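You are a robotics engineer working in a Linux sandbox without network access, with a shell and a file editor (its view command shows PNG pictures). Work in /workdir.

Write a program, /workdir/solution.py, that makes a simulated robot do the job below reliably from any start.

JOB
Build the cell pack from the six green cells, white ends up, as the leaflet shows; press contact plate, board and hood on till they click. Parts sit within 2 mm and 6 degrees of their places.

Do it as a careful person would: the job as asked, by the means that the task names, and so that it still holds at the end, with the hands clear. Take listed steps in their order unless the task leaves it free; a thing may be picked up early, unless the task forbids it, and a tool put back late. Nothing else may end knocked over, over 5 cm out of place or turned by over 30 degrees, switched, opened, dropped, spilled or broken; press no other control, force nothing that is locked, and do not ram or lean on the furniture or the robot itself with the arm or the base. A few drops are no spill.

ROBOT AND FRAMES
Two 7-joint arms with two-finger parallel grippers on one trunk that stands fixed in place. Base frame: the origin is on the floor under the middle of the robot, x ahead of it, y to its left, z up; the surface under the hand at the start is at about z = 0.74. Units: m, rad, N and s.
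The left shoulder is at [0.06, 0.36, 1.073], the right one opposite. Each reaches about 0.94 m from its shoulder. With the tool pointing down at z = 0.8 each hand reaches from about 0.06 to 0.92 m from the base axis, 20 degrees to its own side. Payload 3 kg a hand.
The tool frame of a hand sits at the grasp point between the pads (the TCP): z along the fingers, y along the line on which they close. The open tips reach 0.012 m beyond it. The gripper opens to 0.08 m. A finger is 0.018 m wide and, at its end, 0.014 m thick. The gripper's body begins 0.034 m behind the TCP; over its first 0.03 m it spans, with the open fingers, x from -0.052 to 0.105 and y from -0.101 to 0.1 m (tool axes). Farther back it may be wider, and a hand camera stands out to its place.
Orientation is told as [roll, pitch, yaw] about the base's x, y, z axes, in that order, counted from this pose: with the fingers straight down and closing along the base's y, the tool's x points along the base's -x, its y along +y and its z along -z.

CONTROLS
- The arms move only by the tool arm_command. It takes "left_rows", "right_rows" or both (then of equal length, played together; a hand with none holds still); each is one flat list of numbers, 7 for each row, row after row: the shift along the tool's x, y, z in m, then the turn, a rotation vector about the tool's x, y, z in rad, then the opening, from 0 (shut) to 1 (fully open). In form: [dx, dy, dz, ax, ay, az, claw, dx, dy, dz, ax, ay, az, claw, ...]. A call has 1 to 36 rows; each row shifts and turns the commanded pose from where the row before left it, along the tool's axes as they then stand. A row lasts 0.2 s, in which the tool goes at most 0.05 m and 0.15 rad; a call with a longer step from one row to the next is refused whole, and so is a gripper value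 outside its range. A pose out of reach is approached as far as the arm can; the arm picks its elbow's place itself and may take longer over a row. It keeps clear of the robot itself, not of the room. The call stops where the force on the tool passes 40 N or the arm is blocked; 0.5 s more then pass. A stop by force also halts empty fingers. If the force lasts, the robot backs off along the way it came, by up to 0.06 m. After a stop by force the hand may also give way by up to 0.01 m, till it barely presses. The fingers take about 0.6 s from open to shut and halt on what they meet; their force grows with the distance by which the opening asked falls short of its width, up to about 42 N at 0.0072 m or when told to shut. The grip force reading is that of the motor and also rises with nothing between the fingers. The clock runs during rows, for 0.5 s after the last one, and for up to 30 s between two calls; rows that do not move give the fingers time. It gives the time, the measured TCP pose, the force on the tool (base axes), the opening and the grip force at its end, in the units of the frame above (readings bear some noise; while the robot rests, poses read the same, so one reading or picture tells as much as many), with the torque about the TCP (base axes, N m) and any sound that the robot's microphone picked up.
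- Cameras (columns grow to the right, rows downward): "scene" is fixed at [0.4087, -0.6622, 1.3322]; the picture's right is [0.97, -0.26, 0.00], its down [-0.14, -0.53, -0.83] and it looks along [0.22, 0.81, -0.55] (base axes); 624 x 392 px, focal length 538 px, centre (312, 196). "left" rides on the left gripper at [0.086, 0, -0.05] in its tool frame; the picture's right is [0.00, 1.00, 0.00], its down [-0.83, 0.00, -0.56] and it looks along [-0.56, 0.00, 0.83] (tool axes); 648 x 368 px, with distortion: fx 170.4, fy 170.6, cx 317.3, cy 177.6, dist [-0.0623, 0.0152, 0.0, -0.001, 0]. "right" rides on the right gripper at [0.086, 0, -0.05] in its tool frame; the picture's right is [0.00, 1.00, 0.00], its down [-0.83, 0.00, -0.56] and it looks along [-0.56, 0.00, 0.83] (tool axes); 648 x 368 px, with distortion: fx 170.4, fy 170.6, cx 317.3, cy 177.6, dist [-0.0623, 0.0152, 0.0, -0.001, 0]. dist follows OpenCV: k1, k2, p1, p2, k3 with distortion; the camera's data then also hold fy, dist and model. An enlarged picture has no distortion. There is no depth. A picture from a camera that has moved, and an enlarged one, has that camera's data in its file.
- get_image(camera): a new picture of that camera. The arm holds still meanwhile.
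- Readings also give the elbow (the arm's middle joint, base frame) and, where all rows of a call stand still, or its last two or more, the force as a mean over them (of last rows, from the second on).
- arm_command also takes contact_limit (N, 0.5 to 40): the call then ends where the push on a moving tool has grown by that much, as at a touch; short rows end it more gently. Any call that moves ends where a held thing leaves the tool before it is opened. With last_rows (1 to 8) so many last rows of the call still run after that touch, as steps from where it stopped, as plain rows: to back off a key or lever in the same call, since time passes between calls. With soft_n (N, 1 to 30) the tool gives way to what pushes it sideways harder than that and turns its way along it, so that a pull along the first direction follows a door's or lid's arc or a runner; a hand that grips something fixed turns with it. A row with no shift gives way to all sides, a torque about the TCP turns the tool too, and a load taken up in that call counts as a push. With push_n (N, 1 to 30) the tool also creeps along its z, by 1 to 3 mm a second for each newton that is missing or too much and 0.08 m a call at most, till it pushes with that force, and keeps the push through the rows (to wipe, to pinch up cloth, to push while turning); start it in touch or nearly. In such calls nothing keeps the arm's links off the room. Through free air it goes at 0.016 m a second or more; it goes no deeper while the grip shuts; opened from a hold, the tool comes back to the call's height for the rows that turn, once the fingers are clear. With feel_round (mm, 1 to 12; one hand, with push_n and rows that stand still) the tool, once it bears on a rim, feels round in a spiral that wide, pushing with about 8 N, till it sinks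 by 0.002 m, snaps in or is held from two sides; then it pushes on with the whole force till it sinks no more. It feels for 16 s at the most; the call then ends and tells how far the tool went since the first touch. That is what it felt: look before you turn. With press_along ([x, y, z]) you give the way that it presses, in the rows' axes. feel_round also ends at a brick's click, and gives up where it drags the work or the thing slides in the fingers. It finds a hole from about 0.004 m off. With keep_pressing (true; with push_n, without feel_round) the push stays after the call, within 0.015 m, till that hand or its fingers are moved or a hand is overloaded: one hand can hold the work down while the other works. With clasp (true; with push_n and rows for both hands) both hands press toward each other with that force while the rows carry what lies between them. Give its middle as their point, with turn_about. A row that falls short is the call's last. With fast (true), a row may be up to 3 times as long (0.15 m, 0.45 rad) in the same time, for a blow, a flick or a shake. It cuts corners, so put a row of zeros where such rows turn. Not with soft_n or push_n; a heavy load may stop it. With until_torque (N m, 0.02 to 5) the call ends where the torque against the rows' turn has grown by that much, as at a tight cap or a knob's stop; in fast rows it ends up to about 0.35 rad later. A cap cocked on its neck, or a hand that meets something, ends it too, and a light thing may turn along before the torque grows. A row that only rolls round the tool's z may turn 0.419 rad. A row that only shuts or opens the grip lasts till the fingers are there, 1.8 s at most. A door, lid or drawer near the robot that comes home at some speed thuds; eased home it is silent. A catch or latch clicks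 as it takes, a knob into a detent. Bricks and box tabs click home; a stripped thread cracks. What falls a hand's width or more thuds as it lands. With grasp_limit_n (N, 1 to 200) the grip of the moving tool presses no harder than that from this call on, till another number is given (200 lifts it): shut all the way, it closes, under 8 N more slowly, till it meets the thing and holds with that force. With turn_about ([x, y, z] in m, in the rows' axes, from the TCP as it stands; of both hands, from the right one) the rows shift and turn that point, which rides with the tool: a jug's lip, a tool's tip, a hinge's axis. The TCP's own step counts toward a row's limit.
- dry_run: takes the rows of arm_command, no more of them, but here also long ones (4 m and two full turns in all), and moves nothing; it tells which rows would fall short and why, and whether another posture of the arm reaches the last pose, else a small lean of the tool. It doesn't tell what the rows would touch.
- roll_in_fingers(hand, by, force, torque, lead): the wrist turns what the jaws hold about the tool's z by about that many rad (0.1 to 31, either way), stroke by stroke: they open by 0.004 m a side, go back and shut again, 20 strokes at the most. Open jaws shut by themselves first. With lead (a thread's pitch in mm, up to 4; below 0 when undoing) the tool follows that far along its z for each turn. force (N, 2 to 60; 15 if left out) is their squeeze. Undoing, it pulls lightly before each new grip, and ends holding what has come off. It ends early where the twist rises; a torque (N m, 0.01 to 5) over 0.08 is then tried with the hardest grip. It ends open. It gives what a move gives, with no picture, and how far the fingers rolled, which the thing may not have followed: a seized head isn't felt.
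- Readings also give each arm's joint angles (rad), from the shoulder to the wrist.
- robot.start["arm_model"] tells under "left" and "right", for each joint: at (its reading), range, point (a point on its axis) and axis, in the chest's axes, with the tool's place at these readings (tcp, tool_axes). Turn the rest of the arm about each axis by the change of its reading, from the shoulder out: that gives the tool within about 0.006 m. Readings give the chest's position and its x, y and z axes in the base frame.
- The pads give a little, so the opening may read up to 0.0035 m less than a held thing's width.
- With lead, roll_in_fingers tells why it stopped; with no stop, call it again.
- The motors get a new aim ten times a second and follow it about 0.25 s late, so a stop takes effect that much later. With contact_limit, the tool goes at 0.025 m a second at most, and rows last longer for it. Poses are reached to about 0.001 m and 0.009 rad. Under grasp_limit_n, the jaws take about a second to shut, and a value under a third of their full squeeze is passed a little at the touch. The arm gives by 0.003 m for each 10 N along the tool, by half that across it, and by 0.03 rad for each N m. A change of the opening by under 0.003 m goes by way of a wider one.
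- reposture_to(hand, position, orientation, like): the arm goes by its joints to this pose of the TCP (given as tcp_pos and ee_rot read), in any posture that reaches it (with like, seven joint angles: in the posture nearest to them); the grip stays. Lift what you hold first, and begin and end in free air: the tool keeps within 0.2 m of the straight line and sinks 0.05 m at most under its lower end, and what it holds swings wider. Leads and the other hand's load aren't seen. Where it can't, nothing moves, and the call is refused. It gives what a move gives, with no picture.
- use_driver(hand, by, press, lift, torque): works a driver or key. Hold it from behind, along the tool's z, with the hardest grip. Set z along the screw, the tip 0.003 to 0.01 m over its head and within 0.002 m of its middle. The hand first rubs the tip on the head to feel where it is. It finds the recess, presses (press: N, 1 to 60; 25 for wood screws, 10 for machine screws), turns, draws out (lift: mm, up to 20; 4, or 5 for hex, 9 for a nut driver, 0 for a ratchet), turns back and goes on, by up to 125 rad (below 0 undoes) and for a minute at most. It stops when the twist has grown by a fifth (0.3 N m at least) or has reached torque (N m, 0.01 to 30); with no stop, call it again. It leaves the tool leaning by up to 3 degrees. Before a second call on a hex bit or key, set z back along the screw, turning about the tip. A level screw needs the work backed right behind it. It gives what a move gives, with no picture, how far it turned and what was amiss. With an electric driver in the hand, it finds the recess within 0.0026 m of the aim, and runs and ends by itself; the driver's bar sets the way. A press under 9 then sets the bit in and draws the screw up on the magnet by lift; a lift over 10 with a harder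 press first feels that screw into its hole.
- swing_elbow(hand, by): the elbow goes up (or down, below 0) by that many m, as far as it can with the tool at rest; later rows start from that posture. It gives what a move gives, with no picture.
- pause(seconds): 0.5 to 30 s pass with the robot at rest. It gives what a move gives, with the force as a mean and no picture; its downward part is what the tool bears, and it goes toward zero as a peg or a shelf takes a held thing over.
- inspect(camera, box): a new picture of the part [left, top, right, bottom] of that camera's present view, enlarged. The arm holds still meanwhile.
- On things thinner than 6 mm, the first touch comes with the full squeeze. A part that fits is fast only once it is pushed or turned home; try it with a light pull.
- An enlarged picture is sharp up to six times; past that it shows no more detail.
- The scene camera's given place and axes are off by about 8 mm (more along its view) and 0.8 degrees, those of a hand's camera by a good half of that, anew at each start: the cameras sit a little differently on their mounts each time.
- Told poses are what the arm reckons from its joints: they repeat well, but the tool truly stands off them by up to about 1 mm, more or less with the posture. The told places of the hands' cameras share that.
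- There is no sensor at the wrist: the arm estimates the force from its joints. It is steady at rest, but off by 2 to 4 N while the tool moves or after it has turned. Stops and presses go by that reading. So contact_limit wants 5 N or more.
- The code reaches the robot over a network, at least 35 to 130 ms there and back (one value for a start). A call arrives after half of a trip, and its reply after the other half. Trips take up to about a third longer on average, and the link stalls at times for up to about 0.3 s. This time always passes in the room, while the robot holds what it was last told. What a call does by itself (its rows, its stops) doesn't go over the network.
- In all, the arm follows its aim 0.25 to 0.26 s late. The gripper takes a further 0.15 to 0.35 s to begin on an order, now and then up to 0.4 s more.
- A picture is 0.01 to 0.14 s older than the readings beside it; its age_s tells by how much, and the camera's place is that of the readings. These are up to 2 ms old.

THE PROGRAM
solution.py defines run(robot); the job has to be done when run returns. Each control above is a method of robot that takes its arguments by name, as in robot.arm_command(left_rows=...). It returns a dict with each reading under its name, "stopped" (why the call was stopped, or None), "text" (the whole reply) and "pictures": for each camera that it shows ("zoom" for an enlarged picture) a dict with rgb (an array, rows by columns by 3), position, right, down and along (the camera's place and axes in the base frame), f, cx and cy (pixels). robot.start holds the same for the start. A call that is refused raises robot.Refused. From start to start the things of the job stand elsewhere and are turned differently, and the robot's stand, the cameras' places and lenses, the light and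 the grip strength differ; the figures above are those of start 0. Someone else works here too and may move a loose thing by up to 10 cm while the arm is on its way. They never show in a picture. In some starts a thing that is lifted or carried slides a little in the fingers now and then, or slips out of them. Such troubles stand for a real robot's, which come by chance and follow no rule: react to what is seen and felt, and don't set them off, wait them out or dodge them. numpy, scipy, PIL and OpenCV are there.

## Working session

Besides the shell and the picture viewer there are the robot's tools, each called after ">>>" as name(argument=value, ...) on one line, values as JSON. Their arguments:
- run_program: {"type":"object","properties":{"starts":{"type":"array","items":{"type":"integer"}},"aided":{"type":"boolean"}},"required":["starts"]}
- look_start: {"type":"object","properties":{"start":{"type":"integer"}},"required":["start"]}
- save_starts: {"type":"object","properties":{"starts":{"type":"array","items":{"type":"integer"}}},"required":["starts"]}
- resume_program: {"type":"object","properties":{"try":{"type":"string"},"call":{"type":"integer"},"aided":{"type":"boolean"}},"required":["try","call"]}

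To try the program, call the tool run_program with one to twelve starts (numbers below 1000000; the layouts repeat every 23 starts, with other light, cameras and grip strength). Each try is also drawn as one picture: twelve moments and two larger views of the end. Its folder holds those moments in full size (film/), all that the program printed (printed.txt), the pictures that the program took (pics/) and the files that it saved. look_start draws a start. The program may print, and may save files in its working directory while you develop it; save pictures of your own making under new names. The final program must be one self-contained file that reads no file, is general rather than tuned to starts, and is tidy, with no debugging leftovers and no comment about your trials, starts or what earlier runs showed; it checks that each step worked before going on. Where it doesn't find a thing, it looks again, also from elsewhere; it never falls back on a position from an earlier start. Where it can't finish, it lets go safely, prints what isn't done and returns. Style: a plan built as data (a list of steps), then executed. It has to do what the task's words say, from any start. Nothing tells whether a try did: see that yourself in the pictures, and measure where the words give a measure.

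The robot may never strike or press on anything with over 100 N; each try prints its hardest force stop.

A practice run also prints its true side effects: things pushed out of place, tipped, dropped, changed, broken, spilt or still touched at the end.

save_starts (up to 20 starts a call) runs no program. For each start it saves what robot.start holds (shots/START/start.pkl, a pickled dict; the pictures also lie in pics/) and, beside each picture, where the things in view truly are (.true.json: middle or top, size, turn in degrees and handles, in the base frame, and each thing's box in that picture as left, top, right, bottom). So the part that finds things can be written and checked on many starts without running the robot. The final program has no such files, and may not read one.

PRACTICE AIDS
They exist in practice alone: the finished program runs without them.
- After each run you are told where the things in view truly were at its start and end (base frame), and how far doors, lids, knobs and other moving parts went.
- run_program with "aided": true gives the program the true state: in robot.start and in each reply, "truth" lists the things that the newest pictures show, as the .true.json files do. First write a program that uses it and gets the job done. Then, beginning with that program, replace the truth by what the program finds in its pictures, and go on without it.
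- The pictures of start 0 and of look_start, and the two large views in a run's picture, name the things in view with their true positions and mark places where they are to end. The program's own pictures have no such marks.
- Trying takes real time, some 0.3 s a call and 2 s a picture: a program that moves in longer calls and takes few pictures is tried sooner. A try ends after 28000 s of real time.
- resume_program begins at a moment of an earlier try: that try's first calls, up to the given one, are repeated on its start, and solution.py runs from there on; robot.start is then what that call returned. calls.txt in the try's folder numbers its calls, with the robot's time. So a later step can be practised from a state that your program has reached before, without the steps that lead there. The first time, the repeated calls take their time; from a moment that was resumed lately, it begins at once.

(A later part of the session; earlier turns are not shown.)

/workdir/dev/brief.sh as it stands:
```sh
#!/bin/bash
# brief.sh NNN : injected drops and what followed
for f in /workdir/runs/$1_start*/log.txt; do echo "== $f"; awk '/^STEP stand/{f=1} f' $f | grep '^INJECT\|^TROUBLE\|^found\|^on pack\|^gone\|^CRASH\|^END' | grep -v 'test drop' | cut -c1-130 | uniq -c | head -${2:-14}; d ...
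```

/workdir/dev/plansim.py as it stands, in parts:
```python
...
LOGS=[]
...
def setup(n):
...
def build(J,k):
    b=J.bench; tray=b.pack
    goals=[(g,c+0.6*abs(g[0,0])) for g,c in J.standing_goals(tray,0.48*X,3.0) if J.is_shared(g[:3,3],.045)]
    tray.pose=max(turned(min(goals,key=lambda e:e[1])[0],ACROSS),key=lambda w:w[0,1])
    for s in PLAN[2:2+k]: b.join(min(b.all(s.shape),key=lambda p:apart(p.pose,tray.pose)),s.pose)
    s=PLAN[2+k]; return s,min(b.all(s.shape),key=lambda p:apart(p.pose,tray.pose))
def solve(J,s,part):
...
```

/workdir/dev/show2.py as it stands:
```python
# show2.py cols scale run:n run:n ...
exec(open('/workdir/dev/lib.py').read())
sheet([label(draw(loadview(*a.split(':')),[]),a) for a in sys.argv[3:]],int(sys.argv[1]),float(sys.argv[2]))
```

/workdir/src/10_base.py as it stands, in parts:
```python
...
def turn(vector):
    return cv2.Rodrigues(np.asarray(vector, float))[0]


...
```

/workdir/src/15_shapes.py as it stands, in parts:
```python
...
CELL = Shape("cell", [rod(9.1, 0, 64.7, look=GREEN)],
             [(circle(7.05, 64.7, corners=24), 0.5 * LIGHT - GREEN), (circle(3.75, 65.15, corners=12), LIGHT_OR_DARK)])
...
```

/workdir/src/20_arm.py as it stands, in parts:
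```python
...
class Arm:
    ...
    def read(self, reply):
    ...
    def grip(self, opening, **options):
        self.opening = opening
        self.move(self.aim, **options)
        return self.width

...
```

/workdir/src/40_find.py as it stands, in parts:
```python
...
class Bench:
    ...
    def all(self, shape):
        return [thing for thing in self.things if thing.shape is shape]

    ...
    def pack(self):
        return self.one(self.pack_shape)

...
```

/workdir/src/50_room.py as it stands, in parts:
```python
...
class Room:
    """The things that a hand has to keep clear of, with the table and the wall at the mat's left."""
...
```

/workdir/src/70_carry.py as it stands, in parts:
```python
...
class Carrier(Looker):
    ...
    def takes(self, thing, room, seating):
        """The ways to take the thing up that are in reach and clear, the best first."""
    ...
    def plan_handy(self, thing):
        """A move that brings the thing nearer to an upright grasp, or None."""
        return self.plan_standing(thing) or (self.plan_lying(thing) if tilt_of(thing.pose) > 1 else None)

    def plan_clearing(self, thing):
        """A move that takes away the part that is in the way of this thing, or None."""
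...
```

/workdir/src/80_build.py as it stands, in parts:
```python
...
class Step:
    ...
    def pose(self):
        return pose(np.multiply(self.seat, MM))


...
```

>>> run_program(starts=[40,43,45,3,5,12,14,21])

```text
start 40: the program ran to its end; ended at 514 s after 380 calls; force stops 0; side effects: none; picture: runs/021_start40/film.png
truly, at the start (base frame, m): cell tray middle [0.563, -0.147, 0.772], turned 50.0 degrees; green cell middle [0.77, 0.029, 0.773], turned -115.0 degrees; green cell middle [0.599, 0.078, 0.773], turned -105.0 degrees; green cell middle [0.632, 0.129, 0.773], turned -52.0 degrees; green cell middle [0.601, 0.267, 0.773], turned 4.0 degrees; green cell middle [0.704, 0.049, 0.773], turned -159.0 degrees; green cell middle [0.68, 0.245, 0.773], turned -69.0 degrees; contact plate middle [0.757, -0.257, 0.746], turned -139.0 degrees; usb board middle [0.696, -0.051, 0.746], turned -9.0 degrees; case hood middle [0.715, -0.162, 0.78], turned -100.0 degrees; dead cell middle [0.736, 0.322, 0.778], turned -90.0 degrees; cell stand middle [0.76, 0.25, 0.749], turned -90.0 degrees; dead cell middle [0.784, 0.226, 0.778], turned -90.0 degrees; board rest middle [0.81, -0.075, 0.747], turned -90.0 degrees; battery cover middle [0.75, -0.436, 0.755], turned -90.0 degrees
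truly, at the end (base frame, m): cell tray middle [0.479, 0.005, 0.772], turned 90.0 degrees; green cell middle [0.489, -0.017, 0.779], turned -124.0 degrees; green cell middle [0.518, 0.028, 0.749], turned -155.0 degrees; green cell middle [0.489, 0.026, 0.779], turned -52.0 degrees; green cell middle [0.48, 0.074, 0.749], turned 3.0 degrees; green cell middle [0.489, 0.004, 0.779], turned -159.0 degrees; green cell middle [0.468, 0.026, 0.779], turned -69.0 degrees; contact plate middle [0.757, -0.257, 0.746], turned -139.0 degrees; usb board middle [0.696, -0.051, 0.746], turned -9.0 degrees; case hood middle [0.715, -0.162, 0.78], turned -100.0 degrees; dead cell middle [0.736, 0.322, 0.778], turned -90.0 degrees; battery cover middle [0.75, -0.436, 0.755], turned -90.0 degrees; cell stand middle [0.76, 0.25, 0.749], turned -90.0 degrees
put cell 1 into the tray: test drop
put cell 3 into the tray: the left hand stopped: the held thing left the tool
put cell 3 into the tray: the right hand stopped: the held thing left the tool
put cell 4 into the tray: test drop
put cell 5 into the tray: no hand can get at the cell
put cell 5 into the tray: no hand can get at the cell
put cell 5 into the tray: no hand can get at the cell
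put cell 5 into the tray: no hand can get at the cell
put cell 5 into the tray: no hand can get at the cell
put cell 5 into the tray: no hand can get at the cell
put cell 5 into the tray: no hand can get at the cell
Not done: put cell 5 into the tray
Not done: put cell 6 into the tray
Not done: press the contact plate on
Not done: press the board on
Not done: press the hood on

start 43: the program ran to its end; ended at 611 s after 407 calls; force stops 0; side effects: none; picture: runs/021_start43/film.png
truly, at the start (base frame, m): cell tray middle [0.515, 0.221, 0.772], turned -94.0 degrees; green cell middle [0.813, 0.275, 0.773], turned 178.0 degrees; green cell middle [0.682, 0.103, 0.773], turned 117.0 degrees; green cell middle [0.567, 0.145, 0.773], turned 174.0 degrees; green cell middle [0.519, 0.312, 0.773], turned 165.0 degrees; green cell middle [0.712, 0.05, 0.773], turned -132.0 degrees; green cell middle [0.704, 0.377, 0.773], turned 90.0 degrees; contact plate middle [0.602, -0.075, 0.746], turned 97.0 degrees; usb board middle [0.683, -0.025, 0.746], turned -15.0 degrees; case hood middle [0.704, -0.292, 0.78], turned 74.0 degrees; board rest middle [0.76, -0.075, 0.747], turned -90.0 degrees; dead cell middle [0.686, 0.322, 0.778], turned -90.0 degrees; dead cell middle [0.734, 0.226, 0.778], turned -90.0 degrees; cell stand middle [0.71, 0.25, 0.749], turned -90.0 degrees; leaflet middle [0.919, 0.035, 0.873], turned -91.0 degrees
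truly, at the end (base frame, m): cell tray middle [0.481, 0.001, 0.772], turned -92.0 degrees; green cell middle [0.471, 0.023, 0.779], turned 175.0 degrees; green cell middle [0.492, 0.022, 0.779], turned 114.0 degrees; green cell middle [0.47, 0.002, 0.779], turned 175.0 degrees; green cell middle [0.491, -0.02, 0.779], turned 163.0 degrees; green cell middle [0.492, 0.001, 0.779], turned -126.0 degrees; green cell middle [0.469, -0.019, 0.779], turned 8.0 degrees; contact plate middle [0.481, 0.001, 0.81], turned 88.0 degrees; usb board middle [0.481, 0.001, 0.82], turned -92.0 degrees; case hood middle [0.481, 0.001, 0.786], turned 88.0 degrees; dead cell middle [0.686, 0.322, 0.778], turned -90.0 degrees; battery cover middle [0.7, -0.436, 0.755], turned -90.0 degrees; cell stand middle [0.71, 0.25, 0.749], turned -90.0 degrees; dead cell middle [0.734, 0.226, 0.778], turned -90.0 degrees; wide parts rest middle [0.7, -0.52, 0.746], turned -90.0 degrees; circuit board middle [0.7, -0.52, 0.755], turned -90.0 degrees
put cell 1 into the tray: a cell nearby seems to have moved
put cell 1 into the tray: test drop
put cell 5 into the tray: test drop
The cell pack is built.

start 45: the program ran to its end; ended at 606 s after 409 calls; force stops 0; side effects: none; picture: runs/021_start45/film.png
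truly, at the start (base frame, m): cell tray middle [0.556, 0.332, 0.772], turned -86.0 degrees; green cell middle [0.522, 0.059, 0.773], turned 34.0 degrees; green cell middle [0.692, 0.029, 0.773], turned 31.0 degrees; green cell middle [0.632, 0.127, 0.773], turned 4.0 degrees; green cell middle [0.652, 0.467, 0.773], turned -143.0 degrees; green cell middle [0.611, 0.396, 0.773], turned -100.0 degrees; green cell middle [0.631, 0.243, 0.773], turned 113.0 degrees; contact plate middle [0.556, -0.033, 0.746], turned -48.0 degrees; usb board middle [0.747, -0.161, 0.746], turned -84.0 degrees; case hood middle [0.66, -0.091, 0.78], turned 70.0 degrees; dead cell middle [0.686, 0.372, 0.778], turned -90.0 degrees; board rest middle [0.76, -0.025, 0.747], turned -90.0 degrees; dead cell middle [0.734, 0.276, 0.778], turned -90.0 degrees; cell stand middle [0.71, 0.3, 0.749], turned -90.0 degrees; battery cover middle [0.7, -0.386, 0.755], turned -90.0 degrees; leaflet middle [0.929, 0.11, 0.873], turned -90.0 degrees
truly, at the end (base frame, m): cell tray middle [0.385, 0.013, 0.772], turned -92.0 degrees; green cell middle [0.397, 0.034, 0.779], turned 33.0 degrees; green cell middle [0.395, -0.009, 0.779], turned 47.0 degrees; green cell middle [0.396, 0.012, 0.779], turned 7.0 degrees; green cell middle [0.374, 0.014, 0.779], turned 169.0 degrees; green cell middle [0.373, -0.007, 0.779], turned 151.0 degrees; green cell middle [0.375, 0.035, 0.779], turned 111.0 degrees; contact plate middle [0.385, 0.013, 0.81], turned 87.0 degrees; usb board middle [0.385, 0.013, 0.82], turned -92.0 degrees; case hood middle [0.385, 0.013, 0.786], turned 87.0 degrees; dead cell middle [0.686, 0.372, 0.778], turned -90.0 degrees; battery cover middle [0.7, -0.386, 0.755], turned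 -90.0 degrees; cell stand middle [0.71, 0.3, 0.749], turned -90.0 degrees; dead cell middle [0.734, 0.276, 0.778], turned -90.0 degrees; circuit board middle [0.7, -0.47, 0.755], turned -90.0 degrees; wide parts rest middle [0.7, -0.47, 0.746], turned -90.0 degrees
put cell 3 into the tray: test drop
put cell 5 into the tray: test drop
put cell 6 into the tray: the cell is not where it was
The cell pack is built.

start 3: the program ran to its end; ended at 806 s after 527 calls; force stops 0; side effects: none; picture: runs/021_start3/film.png
truly, at the start (base frame, m): cell tray middle [0.771, 0.114, 0.772], turned -157.0 degrees; green cell middle [0.851, 0.348, 0.773], turned -56.0 degrees; green cell middle [0.585, 0.015, 0.773], turned 109.0 degrees; green cell middle [0.659, 0.223, 0.773], turned -102.0 degrees; green cell middle [0.734, 0.179, 0.773], turned 97.0 degrees; green cell middle [0.594, 0.104, 0.773], turned 62.0 degrees; green cell middle [0.641, 0.151, 0.773], turned -123.0 degrees; contact plate middle [0.709, -0.042, 0.746], turned 135.0 degrees; usb board middle [0.744, -0.025, 0.755], turned -92.0 degrees; case hood middle [0.552, -0.084, 0.78], turned 159.0 degrees; battery cover middle [0.75, -0.386, 0.755], turned -90.0 degrees; dead cell middle [0.736, 0.372, 0.778], turned -90.0 degrees; wide parts rest middle [0.75, -0.47, 0.746], turned -90.0 degrees; circuit board middle [0.75, -0.47, 0.755], turned -90.0 degrees; board rest middle [0.81, -0.025, 0.747], turned -90.0 degrees; dead cell middle [0.784, 0.276, 0.778], turned -90.0 degrees
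truly, at the end (base frame, m): cell tray middle [0.403, 0.006, 0.772], turned -90.0 degrees; green cell middle [0.392, 0.006, 0.779], turned -20.0 degrees; green cell middle [0.413, 0.028, 0.779], turned 108.0 degrees; green cell middle [0.414, -0.015, 0.779], turned -102.0 degrees; green cell middle [0.392, 0.028, 0.779], turned 101.0 degrees; green cell middle [0.392, -0.015, 0.779], turned 52.0 degrees; green cell middle [0.414, 0.006, 0.779], turned -123.0 degrees; contact plate middle [0.403, 0.006, 0.81], turned 90.0 degrees; usb board middle [0.403, 0.006, 0.82], turned -90.0 degrees; case hood middle [0.403, 0.006, 0.786], turned 90.0 degrees; dead cell middle [0.736, 0.372, 0.778], turned -90.0 degrees; battery cover middle [0.75, -0.386, 0.755], turned -90.0 degrees; cell stand middle [0.76, 0.3, 0.749], turned -90.0 degrees; dead cell middle [0.784, 0.276, 0.778], turned -90.0 degrees; circuit board middle [0.75, -0.47, 0.755], turned -90.0 degrees; wide parts rest middle [0.75, -0.47, 0.746], turned -90.0 degrees
put cell 2 into the tray: a board nearby seems to have moved
put cell 2 into the tray: test drop
put cell 4 into the tray: the left hand stopped: the held thing left the tool
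put cell 5 into the tray: test drop
put cell 5 into the tray: a cell nearby seems to have moved
The cell pack is built.

start 5: the program ran to its end; ended at 545 s after 390 calls; force stops 0; side effects: none; picture: runs/021_start5/film.png
truly, at the start (base frame, m): cell tray middle [0.692, 0.094, 0.772], turned -84.0 degrees; green cell middle [0.539, 0.323, 0.773], turned 35.0 degrees; green cell middle [0.848, 0.352, 0.773], turned -88.0 degrees; green cell middle [0.903, 0.288, 0.773], turned 162.0 degrees; green cell middle [0.585, 0.32, 0.773], turned 15.0 degrees; green cell middle [0.618, 0.108, 0.773], turned -127.0 degrees; green cell middle [0.495, 0.201, 0.773], turned -116.0 degrees; contact plate middle [0.589, -0.157, 0.746], turned -162.0 degrees; usb board middle [0.554, -0.011, 0.746], turned 43.0 degrees; case hood middle [0.677, -0.046, 0.78], turned -95.0 degrees; dead cell middle [0.686, 0.372, 0.778], turned -90.0 degrees; cell stand middle [0.71, 0.3, 0.749], turned -90.0 degrees; dead cell middle [0.734, 0.276, 0.778], turned -90.0 degrees; board rest middle [0.76, -0.025, 0.747], turned -90.0 degrees; leaflet middle [0.908, -0.008, 0.873], turned -92.0 degrees; battery cover middle [0.7, -0.386, 0.755], turned -90.0 degrees
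truly, at the end (base frame, m): cell tray middle [0.432, -0.007, 0.772], turned -90.0 degrees; green cell middle [0.443, -0.028, 0.779], turned 35.0 degrees; green cell middle [0.421, -0.006, 0.779], turned -87.0 degrees; green cell middle [0.421, -0.028, 0.779], turned 163.0 degrees; green cell middle [0.421, 0.015, 0.779], turned 15.0 degrees; green cell middle [0.443, -0.006, 0.779], turned -119.0 degrees; green cell middle [0.442, 0.015, 0.779], turned -115.0 degrees; contact plate middle [0.549, 0.131, 0.747], turned 90.0 degrees; usb board middle [0.554, -0.011, 0.746], turned 43.0 degrees; case hood middle [0.677, -0.046, 0.78], turned -95.0 degrees; dead cell middle [0.686, 0.372, 0.778], turned -90.0 degrees; battery cover middle [0.7, -0.386, 0.755], turned -90.0 degrees; cell stand middle [0.71, 0.3, 0.749], turned -90.0 degrees; dead cell middle [0.734, 0.276, 0.778], turned -90.0 degrees; circuit board middle [0.7, -0.47, 0.755], turned -90.0 degrees; wide parts rest middle [0.7, -0.47, 0.746], turned -90.0 degrees
stand the tray where both hands reach it: the tray is not where it was
press the contact plate on: test drop
press the contact plate on: no loose contact plate is in sight
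press the contact plate on: the contact plate doesn't go into its place
press the contact plate on: the contact plate is not where it was
press the contact plate on: no loose contact plate is in sight
press the contact plate on: the contact plate is not where it was
press the contact plate on: no loose contact plate is in sight
Not done: press the contact plate on
Not done: press the board on
Not done: press the hood on

start 12: the program ran to its end; ended at 648 s after 428 calls; force stops 0; side effects: none; picture: runs/021_start12/film.png
truly, at the start (base frame, m): cell tray middle [0.767, 0.07, 0.772], turned -81.0 degrees; green cell middle [0.705, 0.483, 0.773], turned -165.0 degrees; green cell middle [0.685, 0.144, 0.773], turned 104.0 degrees; green cell middle [0.599, 0.062, 0.773], turned 61.0 degrees; green cell middle [0.853, 0.477, 0.773], turned -149.0 degrees; green cell middle [0.64, 0.01, 0.773], turned 37.0 degrees; green cell middle [0.568, 0.247, 0.773], turned -177.0 degrees; contact plate middle [0.671, 0.07, 0.746], turned -12.0 degrees; usb board middle [0.616, -0.111, 0.746], turned -44.0 degrees; case hood middle [0.63, -0.194, 0.78], turned -166.0 degrees; dead cell middle [0.686, 0.372, 0.778], turned -90.0 degrees; board rest middle [0.76, -0.025, 0.747], turned -90.0 degrees; cell stand middle [0.71, 0.3, 0.749], turned -90.0 degrees; battery cover middle [0.7, -0.386, 0.755], turned -90.0 degrees; dead cell middle [0.734, 0.276, 0.778], turned -90.0 degrees; wide parts rest middle [0.7, -0.47, 0.746], turned -90.0 degrees
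truly, at the end (base frame, m): cell tray middle [0.468, -0.006, 0.772], turned -89.0 degrees; green cell middle [0.457, -0.028, 0.779], turned 126.0 degrees; green cell middle [0.479, -0.006, 0.779], turned 104.0 degrees; green cell middle [0.478, 0.015, 0.779], turned 57.0 degrees; green cell middle [0.456, 0.015, 0.779], turned -145.0 degrees; green cell middle [0.457, -0.006, 0.779], turned 60.0 degrees; green cell middle [0.479, -0.028, 0.779], turned -175.0 degrees; contact plate middle [0.468, -0.006, 0.81], turned -89.0 degrees; usb board middle [0.468, -0.006, 0.82], turned -89.0 degrees; case hood middle [0.468, -0.006, 0.786], turned -90.0 degrees; dead cell middle [0.686, 0.372, 0.778], turned -90.0 degrees; battery cover middle [0.7, -0.386, 0.755], turned -90.0 degrees; cell stand middle [0.71, 0.3, 0.749], turned -90.0 degrees; dead cell middle [0.734, 0.276, 0.778], turned -90.0 degrees; circuit board middle [0.7, -0.47, 0.755], turned -90.0 degrees; wide parts rest middle [0.7, -0.47, 0.746], turned -90.0 degrees
put cell 2 into the tray: test drop
put cell 4 into the tray: test drop
The cell pack is built.

start 14: the program ran to its end; ended at 716 s after 470 calls; force stops 0; side effects: none; picture: runs/021_start14/film.png
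truly, at the start (base frame, m): cell tray middle [0.575, 0.1, 0.772], turned 18.0 degrees; green cell middle [0.534, 0.329, 0.773], turned 70.0 degrees; green cell middle [0.689, 0.179, 0.773], turned 112.0 degrees; green cell middle [0.77, 0.099, 0.773], turned -125.0 degrees; green cell middle [0.682, 0.466, 0.773], turned 33.0 degrees; green cell middle [0.538, 0.394, 0.773], turned 63.0 degrees; green cell middle [0.718, 0.125, 0.773], turned 48.0 degrees; contact plate middle [0.582, 0.219, 0.746], turned 104.0 degrees; usb board middle [0.551, 0.184, 0.755], turned -114.0 degrees; case hood middle [0.716, -0.15, 0.78], turned -71.0 degrees; dead cell middle [0.686, 0.372, 0.778], turned -90.0 degrees; cell stand middle [0.71, 0.3, 0.749], turned -90.0 degrees; dead cell middle [0.734, 0.276, 0.778], turned -90.0 degrees; board rest middle [0.76, -0.025, 0.747], turned -90.0 degrees
truly, at the end (base frame, m): cell tray middle [0.49, 0.009, 0.772], turned 90.0 degrees; green cell middle [0.501, -0.013, 0.779], turned 74.0 degrees; green cell middle [0.479, -0.012, 0.779], turned 89.0 degrees; green cell middle [0.501, 0.009, 0.779], turned -124.0 degrees; green cell middle [0.479, 0.03, 0.779], turned -11.0 degrees; green cell middle [0.479, 0.009, 0.779], turned 51.0 degrees; green cell middle [0.5, 0.03, 0.779], turned 53.0 degrees; contact plate middle [0.49, 0.009, 0.81], turned 90.0 degrees; usb board middle [0.49, 0.009, 0.82], turned -90.0 degrees; case hood middle [0.49, 0.009, 0.786], turned 90.0 degrees; dead cell middle [0.686, 0.372, 0.778], turned -90.0 degrees; battery cover middle [0.7, -0.386, 0.755], turned -90.0 degrees; cell stand middle [0.71, 0.3, 0.749], turned -90.0 degrees; dead cell middle [0.734, 0.276, 0.778], turned -90.0 degrees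; circuit board middle [0.7, -0.47, 0.755], turned -90.0 degrees; wide parts rest middle [0.7, -0.47, 0.746], turned -90.0 degrees
put cell 2 into the tray: the left hand stopped: the held thing left the tool
put cell 4 into the tray: test drop
put cell 5 into the tray: the right hand stopped: the arm fell short
put cell 5 into the tray: the right hand stopped: the arm fell short
The cell pack is built.

start 21: the program ran to its end; ended at 682 s after 468 calls; force stops 0; side effects: none; picture: runs/021_start21/film.png
truly, at the start (base frame, m): cell tray middle [0.569, -0.011, 0.772], turned 102.0 degrees; green cell middle [0.485, 0.058, 0.773], turned 140.0 degrees; green cell middle [0.74, 0.102, 0.773], turned 5.0 degrees; green cell middle [0.591, 0.09, 0.773], turned 34.0 degrees; green cell middle [0.719, 0.429, 0.773], turned 81.0 degrees; green cell middle [0.746, 0.39, 0.773], turned 134.0 degrees; green cell middle [0.799, 0.34, 0.773], turned 111.0 degrees; contact plate middle [0.653, 0.031, 0.746], turned 178.0 degrees; usb board middle [0.776, 0.025, 0.746], turned 24.0 degrees; case hood middle [0.84, -0.21, 0.78], turned -8.0 degrees; dead cell middle [0.686, 0.322, 0.778], turned -90.0 degrees; board rest middle [0.76, -0.075, 0.747], turned -90.0 degrees; cell stand middle [0.71, 0.25, 0.749], turned -90.0 degrees; dead cell middle [0.734, 0.226, 0.778], turned -90.0 degrees
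truly, at the end (base frame, m): cell tray middle [0.527, -0.083, 0.772], turned 90.0 degrees; green cell middle [0.538, -0.062, 0.779], turned 140.0 degrees; green cell middle [0.538, -0.105, 0.779], turned 6.0 degrees; green cell middle [0.538, -0.083, 0.779], turned 34.0 degrees; green cell middle [0.517, -0.083, 0.779], turned 21.0 degrees; green cell middle [0.517, -0.105, 0.779], turned -102.0 degrees; green cell middle [0.517, -0.062, 0.779], turned 105.0 degrees; contact plate middle [0.599, -0.222, 0.747], turned -68.0 degrees; usb board middle [0.776, 0.025, 0.746], turned 24.0 degrees; case hood middle [0.84, -0.21, 0.78], turned -8.0 degrees; dead cell middle [0.686, 0.322, 0.778], turned -90.0 degrees; battery cover middle [0.7, -0.436, 0.755], turned -90.0 degrees; cell stand middle [0.71, 0.25, 0.749], turned -90.0 degrees; dead cell middle [0.734, 0.226, 0.778], turned -90.0 degrees; wide parts rest middle [0.7, -0.52, 0.746], turned -90.0 degrees; circuit board middle [0.7, -0.52, 0.755], turned -90.0 degrees
put cell 4 into the tray: the left hand stopped: the held thing left the tool
put cell 5 into the tray: the left hand stopped: the held thing left the tool
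put cell 6 into the tray: the left hand stopped: the held thing left the tool
press the contact plate on: test drop
press the contact plate on: the contact plate is not where it was
press the contact plate on: the contact plate is not where it was
press the contact plate on: no loose contact plate is in sight
press the contact plate on: the contact plate is not where it was
press the contact plate on: the contact plate is not where it was
press the contact plate on: the contact plate is not where it was
Not done: press the contact plate on
Not done: press the board on
Not done: press the hood on
```

```bash
cd /workdir && bash dev/brief.sh 021 12 | grep -v '^ *1 END' | cut -c7-; grep -B6 'arm fell short' runs/021_start14/log.txt | cut -c1-200; for s in 5 21; do grep -B3 '^examine contact' runs/021_start$s/log.txt | grep 'look\|exam' | cut -c1-150 | head -9; done
```

```text
rkdir/runs/021_start12/log.txt
1 INJECT cell back 14 [22.0 29.3 91.7] yaw 89.8 tilt 0.3
1 found cell [494.7 -39.4 749.1] yaw 0.4 tilt 90.0 0.98
1 INJECT cell back 18 [-42.3 -9.6 91.0] yaw 18.7 tilt 0.2
1 found cell [373.5 149.3 749.1] yaw -129.3 tilt 90.0 0.86
rkdir/runs/021_start14/log.txt
1 TROUBLE the left hand stopped: the held thing left the tool
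1 found cell [698.1 52.7 749.1] yaw 87.1 tilt 90.0 0.88
1 INJECT cell back 13 [-40.0 -7.9 91.0] yaw 89.8 tilt 0.0
1 found cell [478.4 110.8 749.1] yaw -89.7 tilt 90.0 0.94
2 TROUBLE the right hand stopped: the arm fell short
rkdir/runs/021_start21/log.txt
1 TROUBLE the left hand stopped: the held thing left the tool
1 found cell [798.0 339.6 740.0] yaw 0.0 tilt 0.0 0.92
1 TROUBLE the left hand stopped: the held thing left the tool
1 found cell [566.1 200.4 749.1] yaw 64.4 tilt 90.0 0.89
1 TROUBLE the left hand stopped: the held thing left the tool
1 found cell [514.1 176.4 749.1] yaw 47.6 tilt 90.0 0.89
1 INJECT contact plate back 11 [57.6 29.4 91.6] yaw 6.6 tilt 0.2
1 found contact plate [599.5 -223.6 740.0] yaw 111.5 tilt 0.0 0.68
1 TROUBLE the contact plate is not where it was
1 found contact plate [599.4 -223.6 740.0] yaw 111.4 tilt 0.0 0.66
1 TROUBLE the contact plate is not where it was
1 on pack contact plate [-10.3 -20.0 62.8] yaw 179.7 tilt 0.0 0.43
rkdir/runs/021_start3/log.txt
1 TROUBLE a board nearby seems to have moved
1 INJECT cell back 38 [15.4 55.7 82.6] yaw 90.2 tilt 0.1
1 found cell [480.3 -12.1 749.1] yaw -7.2 tilt 90.0 0.9
1 TROUBLE the left hand stopped: the held thing left the tool
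1 found cell [733.2 178.4 740.0] yaw 0.0 tilt 0.0 0.92
1 INJECT cell back 4 [-17.4 0.7 91.7] yaw 90.2 tilt 0.2
1 found cell [351.2 3.7 749.1] yaw 66.9 tilt 90.0 0.89
1 TROUBLE a cell nearby seems to have moved
1 gone cell [511.0 106.6 749.1] yaw 0.0 tilt 90.0
1 found cell [510.9 95.7 749.1] yaw -0.0 tilt 90.0 0.93
rkdir/runs/021_start40/log.txt
1 INJECT cell back 35 [-70.6 18.3 41.5] yaw 89.8 tilt 0.3
1 found cell [503.2 57.4 749.1] yaw -64.5 tilt 90.0 0.82
1 TROUBLE the left hand stopped: the held thing left the tool
1 found cell [732.6 17.7 740.0] yaw 0.0 tilt 0.0 0.91
1 TROUBLE the right hand stopped: the held thing left the tool
1 found cell [562.8 -49.6 740.0] yaw 0.0 tilt 0.0 0.92
1 INJECT cell back 3 [-36.7 -2.0 93.3] yaw 90.2 tilt 0.0
1 found cell [478.6 104.9 749.1] yaw -87.4 tilt 90.0 0.92
7 TROUBLE no hand can get at the cell
rkdir/runs/021_start43/log.txt
1 TROUBLE a cell nearby seems to have moved
1 INJECT cell back 4 [-38.0 16.3 83.3] yaw 90.9 tilt 0.1
1 found cell [502.7 44.9 749.1] yaw 92.7 tilt 90.0 0.94
1 INJECT cell back 7 [-27.9 -19.4 91.7] yaw 90.5 tilt 0.1
1 found cell [383.2 73.9 749.1] yaw -41.2 tilt 90.0 0.82
rkdir/runs/021_start45/log.txt
1 INJECT cell back 18 [4.2 27.0 92.3] yaw 90.0 tilt 0.2
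1 found cell [418.5 4.4 740.0] yaw 0.0 tilt 0.0 0.9
1 INJECT cell back 16 [-7.7 15.6 91.1] yaw 90.0 tilt 0.1
1 found cell [451.0 27.2 749.1] yaw -2.8 tilt 90.0 0.88
1 TROUBLE the cell is not where it was
1 found cell [513.0 29.2 749.1] yaw -1.7 tilt 90.0 0.81
rkdir/runs/021_start5/log.txt
1 TROUBLE the tray is not where it was
1 gone tray [693.2 94.0 740.0] yaw 95.6 tilt 0.0
1 found tray [654.2 48.1 740.0] yaw 99.3 tilt 0.0 0.99
1 INJECT contact plate back 2 [-60.8 21.2 92.2] yaw 173.4 tilt 0.2
1 on pack contact plate [-19.7 2.5 63.4] yaw -178.8 tilt 0.0 0.37
1 TROUBLE no loose contact plate is in sight
1 found contact plate [416.2 130.6 740.0] yaw 148.2 tilt 0.0 0.64
1 TROUBLE the contact plate doesn't go into its place
1 found contact plate [550.4 132.0 740.0] yaw 90.2 tilt 0.0 0.62
1 TROUBLE the contact plate is not where it was
1 on pack contact plate [-21.2 3.8 63.0] yaw -178.8 tilt 0.0 0.43
1 TROUBLE no loose contact plate is in sight
  #221 look f=794
examine cell [478.4 110.8 749.1] yaw -89.7 tilt 90.0 -> [478.5 111.1 749.1] yaw -89.6 tilt 90.0 0.87
groove 0.00 0.64
plan cell right 44 18.2 from [478.6 105.0 756.5] yaw 90.4 tilt 40.0 to [628.4 1.1 798.6] yaw 90.0 tilt 50.0 cost 1.54 gap 22.3
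  #222 336.2 l n8 [379.9 329.4 959.4] [0.004, 0.0, -0.4] E [ -33  351 1386] F [0.1, -1.1, -0.8] w 0.0798 0.1  
  #223 340.7 r n17 [478.5 106.  855.5] [-0.009, 0.698, 1.573] E [ 310 -175 1174] F [-1.1, 0.6, -5.1] w 0.0315 0.0  right hand out of reach, approached as far as the arm can: row 15 (row 15: the arm wo
TROUBLE the right hand stopped: the arm fell short
--
groove 0.65 0.00
plan cell right 44 18.2 from [478.5 104.9 756.5] yaw 90.5 tilt 40.0 to [628.4 1.1 798.6] yaw 90.0 tilt 50.0 cost 1.54 gap 22.3
  #246 367.9 l n2 [476.3  96.4 904.4] [0.003, -0.002, -1.203] E [ 173  321 1377] F [0.4, -1.7, -3.2] w 0.0798 0.0  
  #247 369.4 repost left [0.349, 0.108, 0.215, 2.423, -0.038, 0.611, -0.609] [ 0.34  0.11  0.22  2.42 -0.04  0.61 -0.61] None
  #248 371.5 l n7 [380.5 330.2 959.9] [0.002, 0.002, -0.403] E [ -32  364 1386] F [1.2, -2.9, -1.9] w 0.0798 0.0  
  #249 375.8 r n17 [478.2 105.9 865. ] [0.004, 0.695, 1.578] E [ 306 -175 1182] F [-2.4, 0.4, -5.0] w 0.0308 0.1  right hand out of reach, approached as far as the arm can: row 15 (row 15: the arm wou
TROUBLE the right hand stopped: the arm fell short
  #226 look f=646
  #228 look f=646
examine contact plate [590.0 -156.8 740.0] yaw 17.8 tilt 0.0 -> [589.7 -157.6 740.0] yaw 17.7 tilt 0.0 1.0
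  #274 look f=660
  #276 look f=660
examine contact plate [416.2 130.6 740.0] yaw 148.2 tilt 0.0 -> [415.9 129.8 742.1] yaw 148.3 tilt 0.6 0.51
  #334 look f=873
  #336 look f=660
examine contact plate [550.4 132.0 740.0] yaw 90.2 tilt 0.0 -> [550.6 128.1 740.0] yaw 90.2 tilt 0.0 0.45
  #329 look f=755
  #331 look f=721
examine contact plate [653.1 29.5 740.0] yaw -1.8 tilt 0.0 -> [653.0 30.5 740.0] yaw -1.8 tilt 0.0 0.96
  #356 look f=667
  #358 look f=737
examine contact plate [599.5 -223.6 740.0] yaw 111.5 tilt 0.0 -> [599.3 -222.1 742.0] yaw 111.6 tilt 1.2 0.51
  #381 look f=674
  #383 look f=728
examine contact plate [599.4 -223.6 740.0] yaw 111.4 tilt 0.0 -> [600.3 -221.9 740.0] yaw 111.7 tilt 0.0 0.47
```

```bash
cd /workdir && grep -h 'out of reach' runs/021_start14/log.txt | cut -c130-600 | head -1; python dev/show2.py 2 1 21_5:274 21_5:276 21_21:356 21_21:358 21_21:329 21_21:331
```

```text
 of reach, approached as far as the arm can: row 15 (row 15: the arm would meet the other arm; short by 0.008 m and 0.0 rad)
```

View /workdir/dev/v.png

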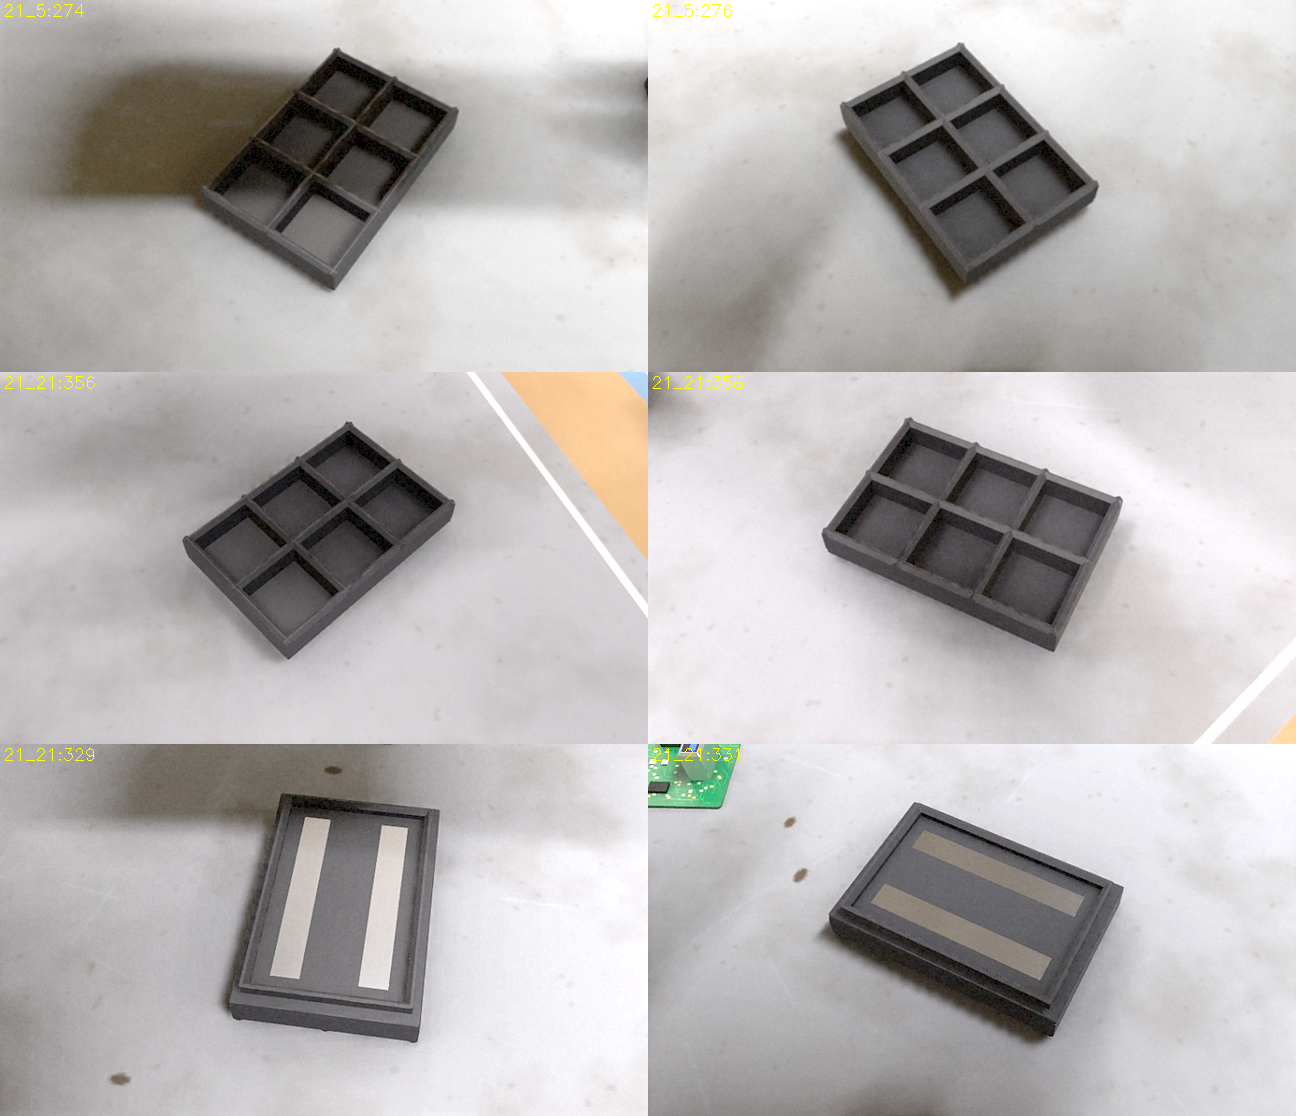

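```bash
cd /workdir && awk '/STEP put cell 5 into the tray 0/{f=1} f' runs/021_start40/log.txt | grep -v '^  #' | head -12 | cut -c1-170; cat > dev/p1.py <<'E'
__name__='x'; exec(open('/workdir/dev/plansim.py').read())
J=setup(17); s,part=build(J,4); b=J.bench
b.pack.pose=pose([.479,.005,.74],turn(-np.pi/2*Z))
def lie(x,y,yaw): return pose([x,y,.7491],turn(np.radians(yaw)*Z)@turn(np.pi/2*Y))
c=b.all(CELL); c[0].pose=lie(.5032,.0574,-64.5); c[1].pose=lie(.4786,.1049,-87.4)
for t in c:
    T=J.takes(t,Room(b,t),False); print(len(T),[(m.arm.side,m.grip.tips,round(m.cost,2)) for m in T[:8]], J.plan_handy(t) is not None)
print(J.plan_clearing(c[0])); print(solve(J,s,c[0]),LOGS[-3:])
E
python dev/p1.py
```

```text
STEP put cell 5 into the tray 0
examine cell [503.2 57.4 749.1] yaw -64.5 tilt 90.0 -> [504.0 56.7 749.1] yaw -64.5 tilt 90.0 0.91
groove 0.58 0.01
plan cell left 44 18.2 from [661.8 72.8 756.5] yaw 30.0 tilt 40.0 to [632.7 55.9 798.6] yaw 30.0 tilt 50.0 cost 1.33 gap 22.6
plan cell right 1.5 65.1 from [517.9 27.5 755.1] yaw 25.5 tilt 12.0 to [639.1 59.6 755.1] yaw 120.0 tilt 12.0 cost 1.48 gap 7.3
TROUBLE no hand can get at the cell
STEP put cell 5 into the tray 1
examine cell [504.0 56.7 749.1] yaw -64.5 tilt 90.0 -> [503.5 57.3 749.1] yaw -64.7 tilt 90.0 0.93
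groove 0.59 0.02
plan cell left 44 18.2 from [661.8 72.8 756.5] yaw 30.0 tilt 40.0 to [632.7 55.9 798.6] yaw 30.0 tilt 50.0 cost 1.53 gap 22.6
plan cell right 1.5 65.1 from [517.3 28.1 755.1] yaw 25.3 tilt 12.0 to [639.1 59.6 755.1] yaw 120.0 tilt 12.0 cost 1.29 gap 7.1
TROUBLE no hand can get at the cell
0 [] False
9 [('left', 50, np.float64(0.78)), ('left', 36, np.float64(1.1)), ('left', 50, np.float64(1.25)), ('right', 36, np.float64(1.3)), ('right', 50, np.float64(1.45)), ('right', 36, np.float64(1.84)), ('right', 50, np.float64(1.98)), ('right', 36, np.float64(2.17))] True
None
-1 ['plan cell right 1.5 65.1 from [517.1 28.2 755.1] yaw 25.5 tilt 12.0 to [639.2 56.3 754.9] yaw 120.0 tilt 27.0 cost 1.57 gap 5.9', 'plan cell left 44 18.2 from [662.7 68.1 756.5] yaw 30.0 tilt 40.0 to [633.6 51.3 798.6] yaw 30.0 tilt 50.0 cost 1.34 gap 27.1', 'plan cell right 1.5 65.1 from [517.1 28.2 755.1] yaw 25.5 tilt 12.0 to [639.2 56.3 754.9] yaw 120.0 tilt 27.0 cost 1.57 gap 5.9']
```

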